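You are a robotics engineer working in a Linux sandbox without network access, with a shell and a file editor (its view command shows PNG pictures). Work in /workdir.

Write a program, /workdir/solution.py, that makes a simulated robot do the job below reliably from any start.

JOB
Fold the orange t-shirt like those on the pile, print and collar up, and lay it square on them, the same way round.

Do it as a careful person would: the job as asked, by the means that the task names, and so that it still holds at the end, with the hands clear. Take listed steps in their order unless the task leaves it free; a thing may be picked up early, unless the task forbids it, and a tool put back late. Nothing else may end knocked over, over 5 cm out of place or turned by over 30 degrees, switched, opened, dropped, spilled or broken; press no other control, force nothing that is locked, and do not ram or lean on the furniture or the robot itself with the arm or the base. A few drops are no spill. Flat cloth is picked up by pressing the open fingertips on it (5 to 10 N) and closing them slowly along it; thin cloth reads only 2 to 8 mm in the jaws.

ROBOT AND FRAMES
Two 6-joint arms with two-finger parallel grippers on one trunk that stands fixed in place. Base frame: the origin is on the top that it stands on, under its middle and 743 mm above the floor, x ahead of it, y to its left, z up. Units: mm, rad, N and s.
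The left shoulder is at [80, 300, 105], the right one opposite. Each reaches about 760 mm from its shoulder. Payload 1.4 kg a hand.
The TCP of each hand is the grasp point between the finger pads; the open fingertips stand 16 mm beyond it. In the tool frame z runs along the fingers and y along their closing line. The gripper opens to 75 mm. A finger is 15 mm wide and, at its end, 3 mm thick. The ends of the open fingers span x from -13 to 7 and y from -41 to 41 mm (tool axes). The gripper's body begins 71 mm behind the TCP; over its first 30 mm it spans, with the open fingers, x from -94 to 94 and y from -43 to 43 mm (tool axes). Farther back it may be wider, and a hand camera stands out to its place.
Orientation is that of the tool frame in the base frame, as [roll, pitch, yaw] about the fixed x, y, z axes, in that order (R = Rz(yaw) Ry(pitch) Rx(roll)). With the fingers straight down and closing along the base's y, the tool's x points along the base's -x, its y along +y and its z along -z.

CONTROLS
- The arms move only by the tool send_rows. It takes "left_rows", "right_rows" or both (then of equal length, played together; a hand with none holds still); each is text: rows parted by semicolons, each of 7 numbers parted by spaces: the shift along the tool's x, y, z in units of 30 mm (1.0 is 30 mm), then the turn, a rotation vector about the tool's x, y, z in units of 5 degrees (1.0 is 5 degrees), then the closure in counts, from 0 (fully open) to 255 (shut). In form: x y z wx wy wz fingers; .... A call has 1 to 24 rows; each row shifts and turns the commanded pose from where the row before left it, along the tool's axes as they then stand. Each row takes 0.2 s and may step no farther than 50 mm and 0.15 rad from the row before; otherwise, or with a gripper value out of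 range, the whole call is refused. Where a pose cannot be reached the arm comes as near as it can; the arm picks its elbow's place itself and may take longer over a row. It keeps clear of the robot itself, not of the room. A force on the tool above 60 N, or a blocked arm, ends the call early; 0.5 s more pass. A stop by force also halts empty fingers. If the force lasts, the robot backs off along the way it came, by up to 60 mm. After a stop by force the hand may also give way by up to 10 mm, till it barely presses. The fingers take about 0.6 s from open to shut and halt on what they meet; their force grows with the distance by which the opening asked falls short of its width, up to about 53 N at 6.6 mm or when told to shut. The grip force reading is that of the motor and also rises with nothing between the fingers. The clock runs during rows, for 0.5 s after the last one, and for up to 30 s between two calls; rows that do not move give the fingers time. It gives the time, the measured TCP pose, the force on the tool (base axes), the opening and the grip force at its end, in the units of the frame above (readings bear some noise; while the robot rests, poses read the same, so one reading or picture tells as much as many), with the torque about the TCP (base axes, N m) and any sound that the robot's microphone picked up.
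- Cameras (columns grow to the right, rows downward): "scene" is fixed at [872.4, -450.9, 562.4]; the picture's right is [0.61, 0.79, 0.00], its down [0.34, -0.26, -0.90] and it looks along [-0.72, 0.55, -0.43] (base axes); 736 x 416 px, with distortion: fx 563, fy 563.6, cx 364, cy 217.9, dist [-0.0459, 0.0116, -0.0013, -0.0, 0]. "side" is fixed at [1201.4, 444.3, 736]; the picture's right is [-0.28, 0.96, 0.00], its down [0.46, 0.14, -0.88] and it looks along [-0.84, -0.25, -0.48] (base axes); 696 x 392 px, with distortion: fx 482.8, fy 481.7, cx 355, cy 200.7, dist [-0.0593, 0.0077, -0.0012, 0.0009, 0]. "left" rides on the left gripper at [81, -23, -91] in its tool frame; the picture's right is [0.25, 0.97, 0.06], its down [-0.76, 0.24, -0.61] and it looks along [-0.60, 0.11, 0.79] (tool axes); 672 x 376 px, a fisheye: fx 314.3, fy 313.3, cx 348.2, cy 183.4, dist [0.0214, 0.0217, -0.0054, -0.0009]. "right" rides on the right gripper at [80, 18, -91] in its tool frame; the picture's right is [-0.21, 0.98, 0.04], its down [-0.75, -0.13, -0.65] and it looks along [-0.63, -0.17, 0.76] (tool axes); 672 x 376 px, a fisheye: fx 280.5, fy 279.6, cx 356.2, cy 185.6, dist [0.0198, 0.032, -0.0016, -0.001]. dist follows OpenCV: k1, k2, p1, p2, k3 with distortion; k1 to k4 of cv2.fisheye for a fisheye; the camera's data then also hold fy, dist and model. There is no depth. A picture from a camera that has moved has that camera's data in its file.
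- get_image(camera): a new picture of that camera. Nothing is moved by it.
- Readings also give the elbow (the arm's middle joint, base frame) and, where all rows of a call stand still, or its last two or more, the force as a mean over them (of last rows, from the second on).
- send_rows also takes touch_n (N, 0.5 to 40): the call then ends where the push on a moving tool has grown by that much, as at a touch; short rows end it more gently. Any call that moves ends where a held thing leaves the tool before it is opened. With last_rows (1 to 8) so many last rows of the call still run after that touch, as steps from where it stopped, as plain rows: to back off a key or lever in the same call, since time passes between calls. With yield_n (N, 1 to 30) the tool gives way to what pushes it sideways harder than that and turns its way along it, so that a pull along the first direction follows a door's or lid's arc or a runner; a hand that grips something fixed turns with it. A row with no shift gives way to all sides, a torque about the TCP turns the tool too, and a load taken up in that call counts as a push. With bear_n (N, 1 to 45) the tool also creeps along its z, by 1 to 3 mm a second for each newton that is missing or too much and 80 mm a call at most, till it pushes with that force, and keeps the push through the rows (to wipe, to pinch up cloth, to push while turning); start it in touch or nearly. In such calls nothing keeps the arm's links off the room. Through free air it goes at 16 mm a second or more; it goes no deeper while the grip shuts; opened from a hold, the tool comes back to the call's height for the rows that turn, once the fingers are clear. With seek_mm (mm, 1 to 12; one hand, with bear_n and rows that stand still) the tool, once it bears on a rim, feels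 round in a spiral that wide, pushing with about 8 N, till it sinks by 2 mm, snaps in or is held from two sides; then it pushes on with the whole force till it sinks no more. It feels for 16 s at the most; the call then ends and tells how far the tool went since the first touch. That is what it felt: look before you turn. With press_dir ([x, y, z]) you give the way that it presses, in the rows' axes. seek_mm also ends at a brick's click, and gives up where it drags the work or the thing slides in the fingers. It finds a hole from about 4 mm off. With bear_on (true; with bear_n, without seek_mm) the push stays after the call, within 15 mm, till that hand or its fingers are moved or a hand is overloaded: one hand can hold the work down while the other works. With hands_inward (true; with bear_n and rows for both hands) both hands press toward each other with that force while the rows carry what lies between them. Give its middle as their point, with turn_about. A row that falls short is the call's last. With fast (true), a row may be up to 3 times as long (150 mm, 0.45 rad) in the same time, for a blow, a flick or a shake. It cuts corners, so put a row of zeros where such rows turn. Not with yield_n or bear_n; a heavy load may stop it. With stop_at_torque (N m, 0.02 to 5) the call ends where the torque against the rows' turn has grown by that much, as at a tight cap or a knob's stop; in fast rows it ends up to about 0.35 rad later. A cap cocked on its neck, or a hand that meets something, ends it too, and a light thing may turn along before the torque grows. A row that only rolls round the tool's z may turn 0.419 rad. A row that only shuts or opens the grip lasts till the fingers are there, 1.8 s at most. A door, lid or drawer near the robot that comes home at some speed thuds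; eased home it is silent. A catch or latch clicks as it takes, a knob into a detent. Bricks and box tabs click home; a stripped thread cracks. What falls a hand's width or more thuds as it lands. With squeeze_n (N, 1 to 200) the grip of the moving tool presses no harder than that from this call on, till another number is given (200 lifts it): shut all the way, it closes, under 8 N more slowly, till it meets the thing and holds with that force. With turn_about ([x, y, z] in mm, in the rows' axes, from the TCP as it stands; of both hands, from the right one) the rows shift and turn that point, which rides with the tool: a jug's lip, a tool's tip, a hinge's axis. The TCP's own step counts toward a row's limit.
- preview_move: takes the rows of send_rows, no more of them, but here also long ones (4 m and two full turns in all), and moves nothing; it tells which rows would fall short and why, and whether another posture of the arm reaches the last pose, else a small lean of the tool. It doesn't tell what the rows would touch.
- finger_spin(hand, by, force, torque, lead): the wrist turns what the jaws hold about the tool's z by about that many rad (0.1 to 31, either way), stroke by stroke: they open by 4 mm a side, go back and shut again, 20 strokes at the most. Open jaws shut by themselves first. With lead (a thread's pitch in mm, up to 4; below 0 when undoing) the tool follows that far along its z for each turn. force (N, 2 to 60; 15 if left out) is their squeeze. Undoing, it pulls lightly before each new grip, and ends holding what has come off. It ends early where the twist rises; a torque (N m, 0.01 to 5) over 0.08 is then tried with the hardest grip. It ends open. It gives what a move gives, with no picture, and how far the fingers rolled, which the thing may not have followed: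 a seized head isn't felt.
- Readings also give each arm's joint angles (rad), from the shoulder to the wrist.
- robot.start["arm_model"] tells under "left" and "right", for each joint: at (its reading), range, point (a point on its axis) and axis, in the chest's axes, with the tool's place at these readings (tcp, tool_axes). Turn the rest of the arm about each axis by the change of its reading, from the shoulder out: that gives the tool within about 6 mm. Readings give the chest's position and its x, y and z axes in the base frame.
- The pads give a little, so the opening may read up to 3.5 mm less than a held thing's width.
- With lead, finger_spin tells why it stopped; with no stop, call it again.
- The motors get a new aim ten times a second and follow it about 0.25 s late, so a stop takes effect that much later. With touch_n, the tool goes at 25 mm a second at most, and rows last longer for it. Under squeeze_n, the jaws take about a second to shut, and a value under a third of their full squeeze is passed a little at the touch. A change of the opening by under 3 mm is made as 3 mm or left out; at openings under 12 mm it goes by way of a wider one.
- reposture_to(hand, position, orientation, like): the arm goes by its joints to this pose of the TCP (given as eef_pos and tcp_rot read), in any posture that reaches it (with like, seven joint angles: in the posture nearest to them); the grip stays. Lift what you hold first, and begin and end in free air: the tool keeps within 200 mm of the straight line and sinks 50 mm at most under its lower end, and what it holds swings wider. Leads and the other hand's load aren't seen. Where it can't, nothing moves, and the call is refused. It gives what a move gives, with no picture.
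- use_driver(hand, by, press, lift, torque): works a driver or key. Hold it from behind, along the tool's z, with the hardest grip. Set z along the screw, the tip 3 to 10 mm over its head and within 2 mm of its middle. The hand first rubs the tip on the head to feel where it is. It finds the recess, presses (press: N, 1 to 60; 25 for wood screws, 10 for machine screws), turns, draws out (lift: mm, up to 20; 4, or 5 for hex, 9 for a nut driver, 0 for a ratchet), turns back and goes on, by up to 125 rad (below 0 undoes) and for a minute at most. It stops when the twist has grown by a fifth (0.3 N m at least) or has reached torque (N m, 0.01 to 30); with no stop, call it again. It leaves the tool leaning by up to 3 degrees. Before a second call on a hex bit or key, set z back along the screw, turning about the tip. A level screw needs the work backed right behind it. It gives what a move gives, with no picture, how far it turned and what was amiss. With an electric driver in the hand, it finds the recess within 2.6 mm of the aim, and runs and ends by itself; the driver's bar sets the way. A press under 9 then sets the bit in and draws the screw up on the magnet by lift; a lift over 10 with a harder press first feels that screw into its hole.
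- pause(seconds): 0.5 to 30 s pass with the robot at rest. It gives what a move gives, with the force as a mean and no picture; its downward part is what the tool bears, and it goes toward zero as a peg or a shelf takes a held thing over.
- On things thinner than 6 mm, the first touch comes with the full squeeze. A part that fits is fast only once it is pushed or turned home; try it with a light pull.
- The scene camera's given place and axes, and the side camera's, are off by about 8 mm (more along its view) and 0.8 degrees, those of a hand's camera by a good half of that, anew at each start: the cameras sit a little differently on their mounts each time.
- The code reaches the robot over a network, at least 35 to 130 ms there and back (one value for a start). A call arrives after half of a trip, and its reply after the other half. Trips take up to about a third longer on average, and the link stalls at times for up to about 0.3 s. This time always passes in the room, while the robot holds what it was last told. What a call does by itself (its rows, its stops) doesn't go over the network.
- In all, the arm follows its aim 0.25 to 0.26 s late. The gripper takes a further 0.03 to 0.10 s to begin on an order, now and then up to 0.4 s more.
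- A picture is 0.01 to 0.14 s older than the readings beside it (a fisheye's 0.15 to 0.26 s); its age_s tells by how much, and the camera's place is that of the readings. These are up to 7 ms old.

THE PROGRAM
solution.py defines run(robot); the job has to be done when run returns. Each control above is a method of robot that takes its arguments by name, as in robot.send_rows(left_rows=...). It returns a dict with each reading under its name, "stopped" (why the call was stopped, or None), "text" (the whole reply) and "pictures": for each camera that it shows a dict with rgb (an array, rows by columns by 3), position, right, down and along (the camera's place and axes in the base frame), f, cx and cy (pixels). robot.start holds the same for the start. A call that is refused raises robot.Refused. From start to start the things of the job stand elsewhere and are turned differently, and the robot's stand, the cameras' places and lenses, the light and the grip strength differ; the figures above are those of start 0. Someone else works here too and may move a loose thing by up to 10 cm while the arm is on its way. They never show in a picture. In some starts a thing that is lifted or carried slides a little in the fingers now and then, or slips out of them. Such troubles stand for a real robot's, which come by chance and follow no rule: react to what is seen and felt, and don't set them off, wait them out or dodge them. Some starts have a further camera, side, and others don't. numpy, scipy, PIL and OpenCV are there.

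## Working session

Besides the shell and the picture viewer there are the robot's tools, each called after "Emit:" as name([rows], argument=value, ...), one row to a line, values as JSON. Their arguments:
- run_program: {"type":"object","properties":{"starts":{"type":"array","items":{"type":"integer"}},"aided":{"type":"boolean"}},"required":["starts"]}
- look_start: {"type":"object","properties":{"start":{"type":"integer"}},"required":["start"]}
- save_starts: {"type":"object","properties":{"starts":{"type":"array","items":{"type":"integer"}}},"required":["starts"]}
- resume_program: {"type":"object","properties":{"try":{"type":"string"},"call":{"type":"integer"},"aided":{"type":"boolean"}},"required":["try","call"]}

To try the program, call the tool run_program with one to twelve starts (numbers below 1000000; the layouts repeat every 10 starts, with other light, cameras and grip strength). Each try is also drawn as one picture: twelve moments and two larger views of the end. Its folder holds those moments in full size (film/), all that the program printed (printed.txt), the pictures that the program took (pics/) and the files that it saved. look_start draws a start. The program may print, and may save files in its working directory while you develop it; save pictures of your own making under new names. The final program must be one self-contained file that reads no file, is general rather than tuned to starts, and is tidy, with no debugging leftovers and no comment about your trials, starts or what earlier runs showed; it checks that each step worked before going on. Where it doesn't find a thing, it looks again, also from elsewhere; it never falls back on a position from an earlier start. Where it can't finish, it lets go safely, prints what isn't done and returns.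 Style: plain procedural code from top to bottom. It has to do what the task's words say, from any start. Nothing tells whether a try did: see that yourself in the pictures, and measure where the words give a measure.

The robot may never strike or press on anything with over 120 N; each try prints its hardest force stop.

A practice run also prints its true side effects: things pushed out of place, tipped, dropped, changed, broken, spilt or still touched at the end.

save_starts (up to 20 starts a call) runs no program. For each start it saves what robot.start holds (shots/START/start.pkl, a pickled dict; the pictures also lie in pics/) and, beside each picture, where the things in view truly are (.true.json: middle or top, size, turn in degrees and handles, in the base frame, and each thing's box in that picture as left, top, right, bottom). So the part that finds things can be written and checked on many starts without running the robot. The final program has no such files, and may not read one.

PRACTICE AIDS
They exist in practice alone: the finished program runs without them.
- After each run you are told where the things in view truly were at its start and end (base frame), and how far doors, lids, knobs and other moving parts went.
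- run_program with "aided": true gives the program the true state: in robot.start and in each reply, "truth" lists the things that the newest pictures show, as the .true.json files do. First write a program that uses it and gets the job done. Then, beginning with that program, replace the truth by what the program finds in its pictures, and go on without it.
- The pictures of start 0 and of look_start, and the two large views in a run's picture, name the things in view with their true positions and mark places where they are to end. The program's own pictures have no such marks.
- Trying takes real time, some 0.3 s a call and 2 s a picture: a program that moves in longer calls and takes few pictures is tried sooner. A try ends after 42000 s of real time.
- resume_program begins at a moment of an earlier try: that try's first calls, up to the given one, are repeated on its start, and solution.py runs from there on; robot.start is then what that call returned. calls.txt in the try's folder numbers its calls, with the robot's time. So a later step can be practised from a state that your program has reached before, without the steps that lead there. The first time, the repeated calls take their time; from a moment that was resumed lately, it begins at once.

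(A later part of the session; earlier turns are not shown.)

```bash
cd /workdir && cat src/d_find.py
```

```text
# ---------------------------------------------------------------- finding the table, the shirt and the pile

PLAN = make_grid([350, 0], 900, 5.0)
OWN = make_grid([0, 0], 290, 2.0)
BOARD_RIM = 18.0
FOOT_PLATE = (42.0, 105.0)

# Half the outline of a shirt, from the hem to the neck: along its length and across it, from the middle of its body.
HALF_SHIRT = np.array([[-200, 151], [30, 152], [17, 187], [102, 240], [149, 160], [190, 62], [201, 51], [191, 28], [188, 1]], float)
SHIRT = np.r_[HALF_SHIRT, HALF_SHIRT[::-1] * [1, -1]]
CORNERS = ((-165, 116), (-20, 116), (82, 182), (145, 70))


def spot(thing, local):
    """Base-frame places of points given along and across a thing."""
    ahead = heading(thing["angle"])
    return thing["centre"] + thing["scale"] * np.asarray(local, float) @ [ahead, left_of(ahead)]


def local_of(thing, xy):
    ahead = heading(thing["angle"])
    return (np.asarray(xy) - thing["centre"]) @ np.column_stack([ahead, left_of(ahead)]) / thing["scale"]


def pose_of(thing):
    return np.r_[thing["centre"], thing["angle"]]


def moved(thing, pose):
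    return {**thing, "centre": pose[:2], "angle": pose[2]}


def with_maps(thing, chart):
    """The thing with maps of its cloth and of its height in its own frame."""
    cloth, height = (sample(chart["grid"], chart[name], spot(thing, OWN["xy"])) for name in ("cloth", "height"))
    return {**thing, "chart": chart, "cloth": cloth > 0.5, "height": height}


def edge_from(thing, local, toward):
    """Where the cloth ends, going from a point of the thing in a direction; all in the thing's own frame."""
    ray = np.asarray(local, float) + np.arange(0, 260.0)[:, None] * unit(toward)
    outside = sample(OWN, thing["cloth"], ray) < 0.5
    return ray[outside.argmax() if outside.any() else -1]


def along_outline(corners, step):
    return np.vstack([np.linspace(a, b, int(np.linalg.norm(b - a) / step) + 1, endpoint=False) for a, b in zip(corners, np.roll(corners, -1, 0))])


def filled(grid, corners):
    cells = ((corners - grid["corner"]) / grid["step"])[:, ::-1]
    return cv2.fillPoly(np.zeros(grid["xy"].shape[:2], np.uint8), [cells.round().astype(np.int32)], 1) > 0


def depth_in(mask, step):
    """How far each cell lies inside the mask; below zero outside it."""
    return step * np.where(mask, ndimage.distance_transform_edt(mask) - 0.5, 0.5 - ndimage.distance_transform_edt(~mask))


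def joined_to(mask, seeds):
    labels = ndimage.label(mask)[0]
    return mask & np.isin(labels, labels[seeds & mask])


def steep_part(rig, view):
    return np.linalg.norm(PLAN["xy"] - view["place"][:2], axis=2) < 2.4 * (view["place"][2] - rig["table"])


def table_seen(rig, view):
    """The cells of the plan in which the view shows bare table top. Its colour is the greenest that is common around the cloth."""
    steep = steep_part(rig, view)
    cloth = morph((from_above(view, "cloth", PLAN, rig["table"]) > 0.5) & steep, cv2.MORPH_OPEN, 9)
    bare = (from_above(view, "bare", PLAN, rig["table"]) > 0.99) & steep
    redness, yellowness, brightness = tones(from_above(view, "rgb", PLAN, rig["table"]))
    greenness = yellowness - redness
    ring = morph(cloth, cv2.MORPH_DILATE, 12) & bare & (redness < view["orange"] - 0.53)
    if ring.sum() < 200:
        return np.zeros_like(bare)
    ring &= greenness > np.percentile(greenness[ring], 80) - 0.12
    red, yellow, bright, green = (np.median(layer[ring]) for layer in (redness, yellowness, brightness, greenness))
    table = bare & (redness < red + 0.1) & (yellowness > yellow - 0.2) & (greenness > green - 0.13) & (np.abs(brightness - bright) < 0.5)
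    return joined_to(morph(table, cv2.MORPH_OPEN, 1), ring)


def draw_plan(rig, views, known=False):
    """Notes where the views show table, cloth and other things, and from that the part of the room that has no walls.

    known: the cells that were free table before.
    """
    table = np.any([table_seen(rig, view) for view in views], 0)
    cloth, bare = (sum(from_above(view, layer, PLAN, rig["table"]) * steep_part(rig, view) for view in views) for layer in ("cloth", "bare"))
    rig["top"] = (known | table) & ~morph((bare > 1.9) & (cloth < 0.1) & ~table & table.any(), cv2.MORPH_OPEN, 3)
    rig["cloth"] = cloth > 0.5 + bare
    balls = np.vstack([arm_balls(hand, q) for hand, q in rig["first"].items()])
    rims = balls[:, None, :2] + (balls[:, None, 3:] + 25) * heading(np.arange(16) * np.pi / 8).T
    inner = morph(morph(rig["top"] | morph(rig["cloth"], cv2.MORPH_OPEN, 12), cv2.MORPH_CLOSE, 8), cv2.MORPH_ERODE, 6)
    cameras = [view["place"][:2] for view in views]
    rig["room"] = ConvexHull(np.vstack([*rims, PLAN["xy"][inner], cameras, *rig["fixed"].values()])).equations


def widest_patch(mask):
    """The middle of the widest patch in a mask of the plan, and half its width."""
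    depth = depth_in(mask, PLAN["step"])
    deepest = joined_to(depth > depth.max() - 15, depth == depth.max())
    return PLAN["xy"][deepest].mean(0).astype(float), depth.max()


def nearer_hand(xy):
    return min(HANDS, key=lambda hand: np.linalg.norm(xy - BASE[hand]))


def look_around(rig, hand, centre, stands, z=0.0):
    """Views of a place. A stand gives the aim's and the camera's offsets (outward, sideways), the camera's height and the roll."""
    sign = 1.0 if rig["joints"][hand][5] + 0.001 * BASE[hand][1] > 0 else -1.0
    out = unit(centre - BASE[hand])
    axes = np.array([out, sign * left_of(out)])
    return [look(rig, hand, [*(centre + np.array(aim) @ axes), z], [*(centre + np.array(eye) @ axes), height], sign * roll)
            for aim, eye, height, roll in stands]


WIDE_STANDS = [((0, 90), (0, 70), 450, 1.9), ((0, -90), (0, -90), 450, 1.9)]
VARIED_STANDS = [((40, 50), (60, 120), 260, 1.2), ((60, 0), (-40, 0), 240, 0.0), ((-60, 0), (-120, 0), 240, -0.3),
                 ((0, -50), (0, -120), 260, -1.2), ((0, -70), (0, -60), 420, -1.9), ((0, 90), (0, 80), 420, -1.9)]
NEAR_STANDS = [((0, 0), (-20, 110), 400, 1.9), ((0, 0), (-190, 0), 390, 1.9), ((0, 0), (-20, -110), 400, 1.9), ((0, 0), (40, 0), 350, 1.9)]


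def survey(rig):
    """Finds the cloth, and calibrates both arms on its weave. Returns the views that were taken, and the cloth's middle."""
    start = rig["robot"].start
    views = [make_view({**rig, "reply": start}, camera, picture) for camera, picture in start["pictures"].items()]
    draw_plan(rig, views)
    searches = [np.array(xy, float) for xy in ((330, 80), (330, -80), (380, 330), (380, -330))]
    for attempt in range(7):
        centre, radius = widest_patch(rig["cloth"])
        if radius < (110 if attempt else 50):
            centre = searches[attempt % len(searches)]
        views += look_around(rig, nearer_hand(centre), centre, WIDE_STANDS)
        draw_plan(rig, views)
        centre, radius = widest_patch(rig["cloth"])
        if radius < 110:
            continue
        near = nearer_hand(centre)
        views = look_around(rig, OTHER[near], centre, WIDE_STANDS + VARIED_STANDS)
        views += look_around(rig, near, centre, WIDE_STANDS + VARIED_STANDS)
        views += [take_view(rig, camera) for camera in rig["fixed"]]
        grid = make_grid(centre, 190, 1.4)
        marks = [weave_marks(rig, view, grid, CLOTH_TOP) for view in views]
        richest = np.argsort([-len(m["xy"]) for m in marks])[:2]
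        pairs = {(min(i, j), max(i, j)) for i in range(len(views)) for j in (*richest, 0, 8, max(i - 1, 0)) if i != j}
        ties = [link for i, j in sorted(pairs) for link in tie(marks[i], marks[j], CLOTH_TOP, 1.5, 110)]
        if len(ties) >= 15:
            calibrate(rig, ties)
            if np.percentile([link["miss"] for link in ties], 90) < 1.3 and max(np.abs(v["play"] / PLAY_SPREAD).max() for v in views) < 4:
                draw_plan(rig, views)
                return views, widest_patch(rig["cloth"])[0]
        for flaws in rig["flaws"].values():
            flaws[:] = 0
        views = views[-4:]
    raise Unfinished("no shirt was found lying open on the table")


def fresh_map(rig, views, centre, half, height):
    """A map of cloth that is about `height` high, with the views first brought into agreement on it."""
    grid = make_grid(centre, min(half, 200), 1.3)
    marks = [weave_marks(rig, view, grid, height) for view in views]
    ties = [link for a, b in itertools.combinations(marks, 2) for link in tie(a, b, height, min(2 * height - 8, 40), 30)]
    if ties:
        calibrate(rig, ties, play_only=True)
    return cloth_map(rig, views, centre, half, height)


def fit_outline(grid, depth, outline_of, x, extra=lambda x: []):
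    """The values x, near the given ones, for which the points outline_of(x) lie best on the edge of a mask; and the misfit."""
    def misses(step):
        return np.r_[sample(grid, depth, outline_of(x + step - 100), -60), extra(x + step - 100)]

    for softness in (25, 4):
        fit = least_squares(misses, np.full(len(x), 100.0), loss="cauchy", f_scale=softness, diff_step=0.005, max_nfev=30)
        x = x + fit.x - 100
    return x, fit.cost


def fit_shirt(chart, sides, near=None):
    """Lays the outline of a shirt, folded in to about `sides` (right, left), on the map. near: the shirt as it was last known."""
    grid = chart["grid"]
    rim = along_outline(SHIRT, 6)
    rim = rim[(rim[:, 1] > sides[0] + 15) & (rim[:, 1] < sides[1] - 15)]
    creases = np.array([[v, side] for side in sides if abs(side) < 150 for v in range(-180, 170, 20)]).reshape(-1, 2)
    depth = depth_in(chart["cloth"], grid["step"])
    middle = grid["xy"][joined_to(depth > 0.6 * depth.max(), depth == depth.max())].mean(0)

    def posed(x):
        return {"centre": x[:2], "angle": x[2] / 200, "scale": near["scale"] if near else np.clip(1 + x[3] / 200, 0.85, 1.2)}

    def points(x):
        wider = np.sign(creases[:, 1]) * (x[3] + x[4] * creases[:, 0] / 200)
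        return spot(posed(x), np.r_[rim, creases + np.outer(wider, [0, 1])])

    angles = near["angle"] + np.array([-0.5, 0, 0.5]) if near else np.arange(12) * np.pi / 6
    fits = [fit_outline(grid, depth, points, np.r_[middle, 200 * a, 0, 0], lambda x: 0.2 * x[3:]) for a in angles]
    shirt = posed(min(fits, key=lambda fit: fit[1])[0])
    outline = np.c_[SHIRT[:, 0], np.clip(SHIRT[:, 1], *sides)]
    inside = filled(grid, spot(shirt, outline))
    cloth = joined_to(ndimage.binary_fill_holes(morph(chart["cloth"], cv2.MORPH_OPEN, 2)), inside)
    return with_maps({**shirt, "sides": list(sides), "outline": outline, "covered": cloth[inside].mean()}, {**chart, "cloth": cloth})


def find_flaps(shirt):
    """The large parts that lie turned over on the shirt, by side (-1 or 1): where the tip of each lies, and where it belongs.

    Such a flap is the mirror image of a part that is missing from the outline.
    """
    flaps = {}
    labels, count = ndimage.label(morph(filled(OWN, shirt["outline"]) & ~shirt["cloth"], cv2.MORPH_OPEN, 6))
    for missing in (labels == label + 1 for label in range(count)):
        crease, part = OWN["xy"][morph(missing, cv2.MORPH_DILATE, 1) & shirt["cloth"]], OWN["xy"][missing]
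        if len(crease) < 30:
            continue
        middle = crease.mean(0)
        out = np.linalg.svd(crease - middle)[2][1]
        out *= np.sign((part.mean(0) - middle) @ out)
        home = max(along_outline(SHIRT, 6), key=lambda point: point @ out - 5 * max(np.linalg.norm(part - point, axis=1).min(), 12))
        length, side = (home - middle) @ out, np.sign(home[1])
        tip = home - (2 * length - 14) * out
        on, beside = (np.median(sample(OWN, shirt["height"], tip + np.outer(np.arange(*span), out))) for span in ((10, length - 14), (-30, -8)))
        if length > 50 and on > beside + 3.5 and abs(shirt["sides"][int(side > 0)]) > 150:
            flaps[side] = tip, home
    return flaps


def packet_outline(length, width):
    half = np.array([[-length / 2, width / 2], [length / 2 - 20, width / 2], [length / 2 - 6, 64], [length / 2, 50], [length / 2 - 7, 28], [length / 2 - 8, 1]])
    return np.r_[half, half[::-1] * [1, -1]]


def fit_packet(chart, lowest, angle=None):
    """The folded shirt in the map that rises over `lowest`, or None. angle: about where its collar points, if that is known.

    The collar lies at the end that the print leaves free.
    """
    grid, warmth = chart["grid"], sum(tones(chart["rgb"])[:2])
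    cloth = ndimage.binary_fill_holes(morph(chart["cloth"], cv2.MORPH_CLOSE, 4))
    depth = depth_in(ndimage.binary_fill_holes(morph(cloth & (chart["height"] > lowest), cv2.MORPH_CLOSE, 12)), grid["step"])
    if depth.max() < 45:
        return None
    core = joined_to(depth > 30, depth == depth.max())
    body = cloth & (depth_in(core, grid["step"]) > -75) & ~morph(cloth & (chart["height"] < lowest), cv2.MORPH_OPEN, 6)
    body = joined_to(morph(body, cv2.MORPH_OPEN, 3), core)
    depth = depth_in(body, grid["step"])
    ink = grid["xy"][(warmth < 0.82 * np.median(warmth[core])) & (depth > 20)]
    corners = len(packet_outline(1, 1))
    blend = np.array([np.eye(corners)[k] * t + np.eye(corners)[k - 1] * (1 - t) for k in range(corners)
                      for t in (np.linspace(0.15, 0.85, 16) if k in (0, 1, corners - 1) else [0.5])])

    def posed(x):
        size = np.clip(x[3:], 115, 280)
        return {"centre": x[:2], "angle": x[2] / 100, "scale": 1.0, "size": size, "outline": packet_outline(*size)}

    def print_area(x):
        along, across = local_of(posed(x), ink).T
        return np.where((along < posed(x)["size"][0] / 2 - 78) & (np.abs(across) < 62), 1, -2).sum() * grid["step"] ** 2

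    fits = [fit_outline(grid, depth, lambda x: spot(posed(x), blend @ posed(x)["outline"]), np.r_[grid["xy"][core].mean(0), 100 * a, 195, 165])
            for a in (np.arange(8) * np.pi / 4 if angle is None else angle + np.array([-0.4, 0, 0.4]))]
    x = min(fits, key=lambda fit: fit[1] - print_area(fit[0]))[0]
    beyond = (np.abs(local_of(posed(x), grid["xy"][body])) - posed(x)["size"] / 2).max()
    top, peak = np.percentile(chart["height"][core], [50, 95])
    return with_maps({**posed(x), "top": top, "peak": peak, "beyond": beyond, "print": print_area(x)}, {**chart, "cloth": body})


def pile_part(rig, grid, margin):
    """The cells of a grid that the pile covers, with a margin."""
    return (np.abs(local_of(rig["pile"], grid["xy"])) < rig["pile"]["size"] / 2 + margin).all(2)


def note_free(rig, thing):
    """Notes how far each place lies inside the part of the table that holds nothing but this thing, and how far from robot and pile."""
    under = sample(OWN, thing["cloth"], local_of(thing, PLAN["xy"])) > 0.5
    rig["top"] = rig["top"] | morph(under, cv2.MORPH_ERODE, 4)
    standing = pile_part(rig, PLAN, BOARD_RIM) | (np.linalg.norm(PLAN["xy"], axis=2) < MAST_BALLS[0, 3])
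    for base in BASE.values():
        standing |= (np.abs(PLAN["xy"] - base) < FOOT_PLATE).all(2)
    rig["free"] = depth_in(morph(rig["top"] | under, cv2.MORPH_CLOSE, 4) & ~standing, PLAN["step"])
    rig["clear"] = depth_in(~standing, PLAN["step"])


def watch(rig):
    """Keeps the fixed cameras' views of the table as it has just been mapped."""
    rig["watched"] = [take_view(rig, camera) for camera in rig["fixed"]]


def disturbed(rig, part, height):
    """Whether the fixed cameras show that cloth of about this height has been moved since, in a part of the plan."""
    changes = []
    for before in rig["watched"]:
        views = before, take_view(rig, before["camera"])
        cloth, bare = ([from_above(view, layer, PLAN, rig["table"] + height) > 0.9 for view in views] for layer in ("cloth", "bare"))
        changes.append(morph((cloth[0] & bare[1] | bare[0] & cloth[1]) & part, cv2.MORPH_OPEN, 1).sum() * PLAN["step"] ** 2)
    if max(changes) > 500: print("changes", changes)
    return max(changes, default=0) > 3000


def see_folded(rig, centre, height, lowest, angle=None):
    """The folded shirt that lies about there and about so high, or None. The camera follows it if it lies aside."""
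    for _ in range(3):
        views = look_around(rig, nearer_hand(centre), centre, NEAR_STANDS, height)
        chart = fresh_map(rig, views, centre, 190, height)
        if lowest < 10:
            chart["cloth"] &= ~pile_part(rig, chart["grid"], 8)
            draw_plan(rig, views, rig["top"])
        packet = fit_packet(chart, lowest, angle)
        if packet is None or np.linalg.norm(packet["centre"] - centre) < 45:
            break
        centre = packet["centre"]
    return packet


def find_pile(rig, views, shirt):
    """Notes the pile of folded shirts, which is looked for in these views first, and then all round the shirt."""
    aside = np.abs(local_of(shirt, PLAN["xy"]) / (np.abs(shirt["outline"]).max(0) - [0, 60])).max(2) > 1
    aside &= ~morph(filled(PLAN, spot(shirt, shirt["outline"])), cv2.MORPH_DILATE, 4)
    for search in (None, (600, 300), (600, -300), (480, 560), (480, -560), (650, 0)):
        if search:
            views = look_around(rig, nearer_hand(search), np.array(search, float), WIDE_STANDS)
        cloth, bare = (sum(from_above(view, layer, PLAN, rig["table"] + 45) for view in views) for layer in ("cloth", "bare"))
        centre, radius = widest_patch(morph(cloth > 0.5 + bare, cv2.MORPH_CLOSE, 4) & aside & (np.linalg.norm(PLAN["xy"], axis=2) < 950))
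        pile = see_folded(rig, centre, 48, 28) if radius > 35 else None
        if pile and pile["print"] > 1500 and 130 < pile["size"][1] < pile["size"][0] < 240:
            rig["pile"] = pile
            return
    raise Unfinished("the pile of folded shirts was not found")


def see_shirt(rig, shirt):
    """The shirt as it lies now, near where it was thought to be."""
    for _ in range(3):
        views = [view for hand in HANDS for view in look_around(rig, hand, shirt["centre"], WIDE_STANDS)]
        folds = sum(abs(side) < 150 for side in shirt["sides"])
        chart = fresh_map(rig, views, shirt["centre"], 300, 8 + 5 * folds)
        chart["cloth"] &= ~pile_part(rig, chart["grid"], 8)
        before, shirt = shirt["centre"], fit_shirt(chart, shirt["sides"], shirt)
        if np.linalg.norm(shirt["centre"] - before) < 50:
            break
    if shirt["covered"] < 0.65:
        raise Unfinished("the shirt has lost its shape")
    draw_plan(rig, views, rig["top"])
    note_free(rig, shirt)
    watch(rig)
    return {**shirt, "flaps": find_flaps(shirt)}


def see_packet(rig, packet):
    """The folded shirt as it lies on the table now, near where it was thought to be."""
    centre, angle = packet["centre"], packet["angle"]
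    packet = see_folded(rig, centre, 30, 3, angle) or see_folded(rig, centre + [-40, 0], 30, 3, angle)
    if packet is None:
        raise Unfinished("the folded shirt was lost from sight")
    note_free(rig, packet)
    watch(rig)
    return packet


def find_things(rig):
    """Finds the table, the pile and the shirt. Returns the shirt."""
    views, centre = survey(rig)
    high = [view for view in views if view["camera"] in HANDS and view["place"][2] > 350]
    shirt = fit_shirt(cloth_map(rig, high[:2] + high[-2:], centre, 300, CLOTH_TOP), (-300, 300))
    find_pile(rig, views, shirt)
    shirt = see_shirt(rig, shirt)
    rig["shape"] = shirt["cloth"]
    return shirt
```

```bash
cd /workdir && cat src/e_grip.py src/f_fold.py
```

```text
# ---------------------------------------------------------------- gripping and leading cloth

PRESS = 7.0
SLIDE_PRESS = 3.5
BITE = 24.0
THINNEST = 1.1
OBSTACLE_HEIGHT = 72.0
HOVER = 55.0
COURSE = 13


def tool_axes(closing, lean=0.0):
    """Fingers down and closing along this heading, then leaned about the closing line."""
    return turn(np.multiply.outer(closing, UP)) @ [[0, 1, 0], [1, 0, 0], [0, 0, -1]] @ turn(np.multiply.outer(lean, AXES[1]))


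def pinch_axes(out, twists, twist_cost=1.0, dip=0.0):
    """The tool axes that can pinch an edge which faces the heading `out`, and their costs. The closing line dips outward by an angle."""
    flip, twist, lean = np.array(list(itertools.product((0, np.pi), twists, np.linspace(-0.8, 0.8, 9)))).T
    axes = turn(np.r_[left_of(heading(out)), 0] * dip) @ tool_axes(out + flip + twist, lean)
    return axes, twist_cost * twist ** 2 + 0.7 * lean ** 2 + 12 * np.maximum(np.abs(lean) - 0.45, 0) ** 2


def make_grip(tips, opening, axes, turns=0.0, out=(0, 0), shares=((1.0, 0.0),)):
    """A grip: the fingertips' course with the hand's turn at each place, and the heading of the edge that is pinched.

    axes gives the tool axes to choose from, with their costs; shares gives parts of the turns that will do, with theirs.
    """
    return {"tips": np.array(tips), "turns": np.zeros_like(tips) + turns, "opening": opening, "axes": axes, "out": np.array(out),
            "shares": shares, "thickness": THINNEST}


def check_points(grip):
    """A few places and turns of a grip: over its start, there with the fingers still open, along its course, and over its end."""
    picks = np.r_[0, 0, np.linspace(0, len(grip["tips"]) - 1, 7).round(), -1].astype(int)
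    tips = grip["tips"][picks]
    tips[:2, :2] += 0.5 * grip["opening"] * grip["out"]
    tips[[0, -1], 2] += HOVER
    return tips, grip["turns"][picks]


def obstacle_gap(rig, balls):
    """How far the balls stay from all that may stand on the table."""
    beside, over = sample(PLAN, rig["free"], balls[..., :2], -50), balls[..., 2] - rig["table"] - OBSTACLE_HEIGHT
    return (np.where((beside > 0) & (over > 0), np.hypot(beside, over), np.maximum(beside, over)) - balls[..., 3]).min(-1)


def tightest(rig, balls):
    """An arm's least gap to the robot itself, the table, and things on it."""
    low = (balls[..., WRIST_AND_PALM, 2] - balls[..., WRIST_AND_PALM, 3]).min(-1) - rig["table"]
    return np.minimum.reduce([own_gap(balls) - 10, 2 * low + 10, obstacle_gap(rig, balls[..., FROM_WRIST, :])])


def crowding(rig, balls):
    """A cost for an arm that comes close to anything, or to where walls may be."""
    return (np.minimum(tightest(rig, balls) - 18, 0) / 12) ** 2 + (np.minimum(room_gap(rig, balls), 0) / 200) ** 2


def hand_choices(rig, hand, grip, count):
    """The best ways in which this hand can make a grip: costs, the grip with tool axes R and its turns, balls at the check points."""
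    (axes, costs), (shares, more) = grip["axes"], np.array(grip["shares"]).T
    tips, turns = check_points(grip)
    for failed in (plan[hand] for plan in rig["failed"] if hand in plan):
        nearness = np.exp(-np.sum((failed["tips"][0] - grip["tips"][0]) ** 2) / 70 ** 2)
        costs = costs + 12 * nearness * np.maximum((axes * failed["R"]).sum((1, 2)) - 2.8, 0)
    q = inverse(hand, tips, turn(shares[:, None, None] * turns) @ axes[:, None, None]).reshape(-1, len(tips), 6)
    costs = np.add.outer(costs, more).ravel() + (overreach(q[:, 1:3], 0.05).max(1) / 0.06) ** 2 + 8 * (overreach(q[:, 1:-1]) ** 2).sum(1)
    best = np.argsort(costs)[:3 * count]
    balls = arm_balls(hand, nearest_possible(hand, tips, q[best])).astype(np.float32)
    costs = costs[best] + crowding(rig, balls).sum(1)
    order = np.argsort(costs)[:count]
    grips = [{**grip, "R": axes[k // len(shares)], "turns": shares[k % len(shares)] * grip["turns"]} for k in best[order]]
    return costs[order], grips, balls[order]


def plan_grips(rig, grips, count=16):
    """Ways to share one or two grips among the hands, the cheapest first: (cost, each hand's grip)."""
    plans = []
    for order in itertools.permutations(HANDS, len(grips)):
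        if grips[0].get("hand", order[0]) != order[0]:
            continue
        costs, choices, balls = zip(*(hand_choices(rig, hand, grip, count) for hand, grip in zip(order, grips)))
        total = costs[0]
        if len(grips) == 2:
            total = np.add.outer(*costs) + (np.minimum(arms_gap(grips, balls[0][:, None], balls[1][None]) - 35, 0) / 12) ** 2
        for picks in np.ndindex(total.shape):
            plans.append((total[picks], {hand: choice[k] for hand, choice, k in zip(order, choices, picks)}))
    return sorted(plans, key=lambda plan: plan[0])


def course_joints(rig, hand, grip, tips, turns, q=None, level=0.0):
    way = []
    for tip, G in zip(tips, turn(turns)):
        q = joints_for(rig, hand, tip, G @ grip["R"], q, level)
        way.append(q)
    return np.array(way)


def arms_gap(grips, first, second):
    """The least gap between two arms' balls, at the check points at which both are at work."""
    return gap(first, second)[..., :min(grip.get("stays", COURSE) for grip in grips)].min(-1)


def workable(rig, plans, limit):
    """Some plans under a cost limit that keep the arms clear of everything, the cheapest first: cost, plan and motor angles."""
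    for cost, plan in [plans[k] for k in (0, 1, 2, 3, 5, 7, 11, 16, 24, 36, 54, 80, 120) if k < len(plans) and plans[k][0] < limit]:
        ways = {hand: course_joints(rig, hand, grip, *check_points(grip)) for hand, grip in plan.items()}
        balls = [arm_balls(hand, way) for hand, way in ways.items()]
        if min(tightest(rig, b).min() for b in balls) > 0 and (len(balls) == 1 or arms_gap(plan.values(), *balls) > 12):
            yield cost, plan, ways


def choose(rig, plans, limit):
    """The cheapest of the plans that the robot can follow, or None if all of those cost more than the limit."""
    for _, plan, ways in workable(rig, plans, limit):
        if within_reach(rig, ways):
            return plan
        rig["failed"].append(plan)
    return None


def approach(rig, goals, openings):
    """Brings hands to the given motor angles, two of them from apart. A hand without a goal is parked."""
    first = apart({hand: goals.get(hand, parked(rig, hand)) for hand in HANDS})
    return travel(rig, first, openings) and follow(rig, {hand: [(q, openings[hand])] for hand, q in goals.items()})


def pressing(hand, q, force):
    """The motor angles that make the soft joints press the fingertips down with this force."""
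    places, frames = link_frames(hand, q)
    tip = places[5] + frames[5] @ (TCP + TIP)
    torques = np.cross(np.einsum("jab,jb->ja", frames, AXES), tip - places) @ (-force * UP)
    return np.clip(q + torques / STIFFNESS, Q_LOW - 0.02, Q_HIGH + 0.02)


def pinch_joints(rig, hand, grip, opening, height):
    """Motor angles at which the inner finger stands over the grip's place, whatever the opening, and the lower one so high."""
    R = grip["R"]
    span = R[:, 1] * np.sign(R[:2, 1] @ grip["out"]) * max(opening - 5, 0)
    return joints_for(rig, hand, grip["tips"][0] + np.r_[span[:2], abs(span[2])] / 2 + height * UP, R, level=300)


def touch_down(rig, plan, force):
    """Brings the open fingertips down on their places. Returns how much higher than reckoned each hand met them, or None."""
    openings = {hand: grip["opening"] for hand, grip in plan.items()}
    stops = [(height, 0) for height in (HOVER + 10, 40, 20, 6)] + [(-1, 0.3), (-2, 0.7), (-3, 1.0)]
    ways = {hand: [(pressing(hand, pinch_joints(rig, hand, grip, grip["opening"], height), share * force), grip["opening"]) for height, share in stops]
            for hand, grip in plan.items()}
    if not approach(rig, {hand: way[0][0] for hand, way in ways.items()}, openings) or not follow(rig, ways) or disturbed(rig, rig["free"] > 0, 10):
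        return None
    return {hand: tip_pose(rig, hand, read_joints(rig["reply"], hand))[0][2] - abs(grip["R"][2, 1]) * grip["opening"] / 2 - grip["tips"][0, 2]
            for hand, grip in plan.items()}


def pinch(rig, plan):
    """Presses the open fingertips down astride the edges, and sweeps the outer fingers in. Tells whether all hands hold cloth."""
    felt = touch_down(rig, plan, PRESS)
    if not felt:
        return False
    shares = [*np.linspace(1, 0, int(max(grip["opening"] for grip in plan.values()) / 5) + 1), 0]
    ways = {hand: [(pressing(hand, pinch_joints(rig, hand, grip, share * grip["opening"], felt[hand]), PRESS + 0.1 * (k % 2)), share * grip["opening"])
                   for k, share in enumerate(shares)] for hand, grip in plan.items()}
    return follow(rig, ways) and all(holding(rig, hand, grip["thickness"]) for hand, grip in plan.items())


def holding(rig, hand, thickness=THINNEST):
    """Whether the hand's fingers stand as far apart as the cloth that they should hold is thick."""
    return rig["reply"][hand + "_gripper_width"] > thickness


def lead(rig, plan, part):
    """Leads the gripped cloth along a part of its course. Tells whether it is still held."""
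    ways = {hand: [(q, 0.0) for q in course_joints(rig, hand, grip, grip["tips"][part], grip["turns"][part], rig["joints"][hand])]
            for hand, grip in plan.items()}
    return follow(rig, ways) and all(holding(rig, hand) for hand in plan)


def let_go(rig, hands, opening=28.0):
    """Opens the fingers and draws them out of the cloth the way they point."""
    ways = {}
    for hand in hands:
        q, ways[hand] = read_joints(rig["reply"], hand), []
        tip, R = tip_pose(rig, hand, q)
        upper = R[:, 1] * R[2, 1]
        for share, back, lift in ((0.5, 0.2, 0), (1, 0.5, 0), (1, 3, 0), (1, 14, 0), (1, 28, 4), (1, 36, 30), (1, 36, 60)):
            q = joints_for(rig, hand, tip + upper * share * opening / 2 - back * R[:, 2] + lift * UP, R, q)
            ways[hand].append((q, share * opening))
    follow(rig, ways)
    step_apart(rig)


def slide_grip(rig, places, angles, opening):
    """A press on the cloth that is then slid through these places and turned through these angles."""
    tips = np.c_[places, np.full(len(places), rig["table"] + 2)]
    return make_grip(tips, opening, pinch_axes(0, np.arange(8) * np.pi / 8, 0.0), np.outer(angles - angles[0], UP))


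def progress(rig, plan):
    """The place of their course at which the hands stand."""
    poses = {hand: tip_pose(rig, hand, read_joints(rig["reply"], hand)) for hand in plan}
    return sum(np.linalg.norm(grip["tips"] - poses[hand][0], axis=1) + 30 * np.linalg.norm(turn(grip["turns"]) @ grip["R"] - poses[hand][1], axis=(1, 2))
               for hand, grip in plan.items()).argmin()


def slide(rig, plan):
    """Presses open fingertips lightly on the cloth and slides it along. Returns the place of the course that they came to."""
    felt, reached = touch_down(rig, plan, SLIDE_PRESS), 0
    if felt:
        ways = {hand: course_joints(rig, hand, grip, grip["tips"] + felt[hand] * UP, grip["turns"], level=300) for hand, grip in plan.items()}
        ways = {hand: [(pressing(hand, q, SLIDE_PRESS), plan[hand]["opening"]) for q in way] for hand, way in ways.items()}
        reached = COURSE - 1 if follow(rig, ways, pace=0.6) else progress(rig, plan)
    if reached < COURSE - 1:
        rig["failed"].append(plan)
    rise(rig, plan)
    return reached


def rise(rig, hands):
    """Lifts the hands straight up from where they are."""
    ways = {}
    for hand in hands:
        q = read_joints(rig["reply"], hand)
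        tip, R = tip_pose(rig, hand, q)
        ways[hand] = [(joints_for(rig, hand, tip + height * UP, R, q), rig["opening"][hand]) for height in (0, 6, 30, 60)]
    follow(rig, ways)
    step_apart(rig)


# ---------------------------------------------------------------- making room for a step

def footing(rig, thing, poses):
    """Costs for a thing that lies beyond the free table at these poses (x, y, angle)."""
    outline = along_outline(thing["outline"] * thing["scale"], 45)
    ahead = np.moveaxis(heading(poses[..., 2, None]), 0, -1)
    xy = poses[..., None, :2] + outline[:, :1] * ahead + outline[:, 1:] * ahead[..., ::-1] * [-1, 1]
    return sum(((np.minimum(sample(PLAN, rig[layer], xy, -50) - 10, 0) / give) ** 2).sum(-1) for layer, give in (("free", 28), ("clear", 14)))


def sliding_path(rig, thing, goal):
    """The poses through which a thing is slid to a goal's, bowed out round what is in the way; and the cost of that."""
    t = np.linspace(0, 1, COURSE)[:, None]
    bows = np.array(list(itertools.product(range(-100, 101, 20), range(-100, 101, 20), [0])), float)
    paths = (1 - t) * pose_of(thing) + t * pose_of(goal) + bows[:, None] * (1 - np.abs(2 * t - 1) ** 3)
    costs = footing(rig, thing, paths)
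    costs = np.maximum(costs - np.minimum.accumulate(costs, 1) - costs[:, -1:], 0).mean(1) + (bows ** 2).sum(1) / 130 ** 2
    return paths[costs.argmin()], costs.min()


def best_place(rig, thing, grips_at):
    """Where the thing should be slid so that the grips that grips_at gives for it are easy: the cost, and the thing there."""
    here = pose_of(thing)
    steps = np.stack(np.meshgrid(np.arange(-15, 16), np.arange(-22, 23), np.arange(-18, 19)), -1).reshape(-1, 3)
    moves = steps * [20, 20, np.pi / 18]
    inside = sample(PLAN, rig["free"], here[:2] + moves[:, :2]) > 0.4 * np.ptp(thing["outline"][[0, -1], 1])
    steps, moves = steps[inside], moves[inside]
    effort = np.linalg.norm(moves / [700, 700, 2.2], axis=1) + 0.4 * moves.any(1) + footing(rig, thing, here + moves)
    steps, moves, effort = (a[effort < 15] for a in (steps, moves, effort))
    costs = {}

    def cost_at(k):
        if k not in costs:
            goal = moved(thing, here + moves[k])
            plans = plan_grips(rig, grips_at(goal), 8)
            costs[k] = effort[k] + plans[0][0]
            if costs[k] == min(costs.values()):
                costs[k] = effort[k] + sliding_path(rig, thing, goal)[1] + next(workable(rig, plans[:4], np.inf), [plans[0][0] + 10])[0]
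        return costs[k]

    left, least = effort.copy(), 50.0
    while len(left) and left.min() < least and len(costs) < 700:
        k = left.argmin()
        least = min(least, cost_at(k))
        left[np.abs(steps - steps[k]).sum(1) <= (2 if costs[k] < 15 else 4)] = np.inf
    for _ in range(3):
        for best in sorted(costs, key=costs.get)[:2]:
            for k in np.flatnonzero((np.abs(steps - steps[best]).sum(1) == 1) & (effort < costs[best])):
                cost_at(k)
    if not costs:
        return np.inf, thing
    best = min(costs, key=costs.get)
    return costs[best], moved(thing, here + moves[best])


def shift(rig, thing, goal):
    """Slides the thing toward a goal, as far as the arms reach in one go. Returns it where it should lie then.

    A shirt rumples least when it is turned by the two corners that go ahead.
    """
    path = sliding_path(rig, thing, goal)[0]
    presses = [(0.0, [(0, 0)])]
    if "sides" in thing:
        right, left = np.clip(thing["sides"], -135, 135) + [35, -35]
        swing = (path[-1, 2] - path[0, 2]) * max(left - right - 90, 0) / 55
        presses = [(abs(swing), [(110, 0), (-110, 0)]), (max(swing, 0), [(105, right), (-120, left)]), (max(-swing, 0), [(105, left), (-120, right)])]
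    t = np.linspace(0, 1, COURSE)
    for share, limit in ((1, 3), (0.6, 3), (1, 15), (0.6, 15), (0.35, 60)):
        poses = np.column_stack([np.interp(share * t, t, values) for values in path.T])
        move = poses[-1] - poses[0]
        ahead = poses + np.outer(t, np.r_[8 * unit(move[:2]), np.clip(move[2] / 3, -0.12, 0.12)])
        plans = [(cost + share * risk, plan) for risk, points in presses for cost, plan in plan_grips(
            rig, [slide_grip(rig, [spot(moved(thing, pose), at) for pose in ahead], ahead[:, 2], 90 - 15 * len(points)) for at in points])]
        plan = choose(rig, sorted(plans, key=lambda plan: plan[0]), limit)
        if plan:
            return moved(thing, poses[slide(rig, plan)])
    return thing


def inner_points(cloth, points):
    """The nearest places to these that lie well inside a shirt's cloth."""
    inner = OWN["xy"][depth_in(cloth, OWN["step"]) > 30]
    return inner[np.linalg.norm(inner - np.asarray(points)[:, None], axis=2).argmin(1)]


def stretch_grips(rig, shirt):
    """By how much two corners of the shirt have come nearer than they were at first, and the presses that draw them apart."""
    right, left = np.array(shirt["sides"]) + [35, -35]
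    corners = inner_points(rig["shape"], [[along, np.clip(side * across, right, left)] for along, across in CORNERS for side in (-1, 1)])
    found = inner_points(shirt["cloth"], corners)
    spans = np.linalg.norm(found - found[:, None], axis=2)
    short = (np.linalg.norm(corners - corners[:, None], axis=2) - spans) * (spans > 170)
    a, b = np.unravel_index(short.argmax(), short.shape)
    strokes = [np.linspace(found[k], corners[k] + 8 * unit(found[k] - found[other]), COURSE) for k, other in ((a, b), (b, a))]
    return short.max(), [slide_grip(rig, spot(shirt, stroke), np.zeros(COURSE), 30) for stroke in strokes]


def smooth(rig, shirt):
    """Draws rumples out of the shirt, for as long as that helps. Returns the shirt as it lies then."""
    for _ in range(5):
        short, grips = stretch_grips(rig, shirt)
        plan = choose(rig, plan_grips(rig, grips), 40) if short > rig["slack"] else None
        if not plan:
            break
        slide(rig, plan)
        area, shirt = shirt["cloth"].sum(), see_shirt(rig, shirt)
        if shirt["cloth"].sum() < 1.006 * area:
            rig["slack"] = stretch_grips(rig, shirt)[0] + 15
    return shirt


def make_room(rig, thing, grips_at, see):
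    """Slides the thing till the grips that grips_at gives for it can be made. Returns the thing and the plan of the grips, if any."""
    for attempt in range(7):
        if not grips_at(thing):
            return thing, None
        plans = plan_grips(rig, grips_at(thing))
        cost, goal = best_place(rig, thing, grips_at)
        plan = choose(rig, plans, cost - footing(rig, thing, pose_of(thing)) + 0.3 + attempt ** 2)
        if plan:
            return thing, plan
        if np.array_equal(pose_of(goal), pose_of(thing)):
            goal = moved(thing, np.r_[thing["centre"] + 25 * heading(2.4 * attempt), thing["angle"]])
        thing = see(rig, shift(rig, thing, goal))
    raise Unfinished("the shirt cannot be brought within reach")


# ---------------------------------------------------------------- folding

def fold_grip(rig, thing, at, end, landing, opening, dip, arch, leans):
    """A pinch at a point of the thing that is led over in an arc to the point `end`, with the hand leaning ahead more and more."""
    start, end, t = spot(thing, at), spot(thing, end), np.linspace(0, 1, COURSE)
    out = unit(start - end)
    heights = rig["table"] + 1 + arch * np.linalg.norm(start - end) / 2 * np.sin(np.pi * t) + landing * t
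    tips = np.c_[(start + end) / 2 + np.outer(np.cos(np.pi * t), start - end) / 2, heights]
    return make_grip(tips, opening, pinch_axes(angle_of(out), (-0.25, 0, 0.25), 8.0, dip), np.outer(t, [*left_of(-out), 0]), out, leans)


def flap_grips(rig, shirt, side):
    """The grip that turns a flap on this side back, if there is one. The sweeping finger stays high, so that it spares the cloth below."""
    if side not in shirt["flaps"]:
        return []
    tip, home = shirt["flaps"][side]
    out = unit(home - tip)
    return [fold_grip(rig, shirt, tip + K["fbite"] * out, home - 0.7 * K["fbite"] * out, 12, K["fbite"] + 16, K["fdip"], 0.6, K["leans"][:3])]


def side_grips(rig, shirt, side, bite=BITE):
    """The grips at cuff and hem that fold one side (-1 or 1) of the shirt in to the pile's width, as far as it isn't yet."""
    crease = rig["crease"] / shirt["scale"]
    second = abs(shirt["sides"][side < 0]) < 150
    alongs, edges = OWN["xy"][:, 0, 0], (side * OWN["xy"][..., 1] * shirt["cloth"]).max(1)
    out = np.flatnonzero(ndimage.minimum_filter1d(edges, 21) > crease + 28)
    if not len(out):
        return []
    cuff, hem = (out[np.abs(alongs[out] - along).argmin()] for along in (K["cuff"], -174))
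    places = [(cuff, K["cuffline"], 18 + 10 * second), (hem, K["hemline"], 18)]
    if alongs[cuff] - alongs[hem] < 120:
        places = [(out[edges[out].argmax()], K["cuffline"], 25)]
    return [fold_grip(rig, shirt, (alongs[k], side * (edges[k] - bite)), (alongs[k], side * (2 * (crease + spare) - edges[k] + bite)),
                      landing, bite + 20, K["sidedip"], K["sidearch"], K["sideleans"]) for k, spare, landing in places]


def half_grips(rig, shirt, bite, thickness):
    """The grips at the shoulders that lay the collar over to the hem."""
    hem = edge_from(shirt, (-120, 0), (-1, 0))[0]
    grips = []
    for across in (-K["across"], K["across"]):
        at = edge_from(shirt, (120, across), (1, 0)) - [bite, 0]
        end = (hem + SHIRT[:, 0].max() - at[0] + K["short"], across)
        grips.append({**fold_grip(rig, shirt, at, end, K["landing"], min(bite + 22, 75), K["dip"], K["arch"], K["leans"]), "thickness": thickness})
    return grips


def fold(rig, plan):
    """Pinches, leads over and lets go. If the cloth slips out before it is well over, it is led back. Tells whether it went over."""
    over = pinch(rig, plan)
    if over and not all(lead(rig, plan, slice(first, first + 3)) for first in (0, 3, 6)):
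        over = False
        lead(rig, plan, slice(progress(rig, plan), None, -1))
    if over and not lead(rig, plan, slice(9, None)):
        lead(rig, plan, slice(progress(rig, plan), None))
    let_go(rig, plan)
    rig["failed"] = [] if over else rig["failed"] + [plan]
    return over


def see_smooth(rig, shirt):
    return smooth(rig, see_shirt(rig, shirt))


def turn_back(rig, shirt, side):
    """Opens out a sleeve or a corner that lies turned over on this side of the shirt. Returns the shirt as it lies then."""
    if side in shirt["flaps"]:
        shirt = make_room(rig, smooth(rig, shirt), lambda placed: side_grips(rig, placed, side), see_smooth)[0]
    for _ in range(3):
        shirt, plan = make_room(rig, shirt, lambda placed: flap_grips(rig, placed, side), see_smooth)
        if not plan:
            break
        fold(rig, plan)
        shirt = see_smooth(rig, shirt)
    return shirt


def fold_side(rig, shirt, side):
    """Folds one side of the shirt in. Returns the shirt as it lies then."""
    shirt = turn_back(rig, shirt, side)
    for attempt in range(5):
        shirt, plan = make_room(rig, smooth(rig, shirt), lambda placed: side_grips(rig, placed, side, BITE + 4 * attempt), see_smooth)
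        if plan and fold(rig, plan):
            shirt["sides"][side > 0] = side * rig["crease"]
        shirt = see_shirt(rig, shirt)
        if not side_grips(rig, shirt, side):
            return shirt
    raise Unfinished("a side of the shirt is not folded in")


def fold_sides(rig, shirt):
    rig["crease"] = rig["pile"]["size"][1] / 2 - 9
    first = min((1, -1), key=lambda side: best_place(rig, shirt, lambda placed: side_grips(rig, placed, side))[0])
    return fold_side(rig, fold_side(rig, shirt, first), -first)


def fold_half(rig, shirt):
    """Lays the shirt's upper half over its lower one, so that print and collar come up. Returns the packet."""
    for attempt in range(5):
        shirt, plan = make_room(rig, smooth(rig, shirt), lambda placed: half_grips(rig, placed, K["bite"] + 5 * attempt, 2.3 - 0.3 * attempt), see_smooth)
        if fold(rig, plan):
            packet = see_packet(rig, {"centre": spot(shirt, (-100, 0)), "angle": shirt["angle"] + np.pi})
            if packet["print"] > 1000:
                return packet
        shirt = see_shirt(rig, shirt)
    raise Unfinished("the shirt is not folded in half")


K = dict(cuff=78, cuffline=15, hemline=3, sidearch=0.7, sideleans=((1, 0), (0.8, 0.5), (0.6, 2.0)), across=56, bite=42, short=-3, dip=0.05, sidedip=0.05, landing=35, arch=0.8, leans=((0.9, 0), (0.6, 0.15), (0.3, 0.5), (0, 1.5)),
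         depth=76, ahead=15, aside=4, retreat=14, thick=3.8, pin=4.0, drag=45, entry=0.7, swing=30, fbite=32, fdip=-0.25)
```

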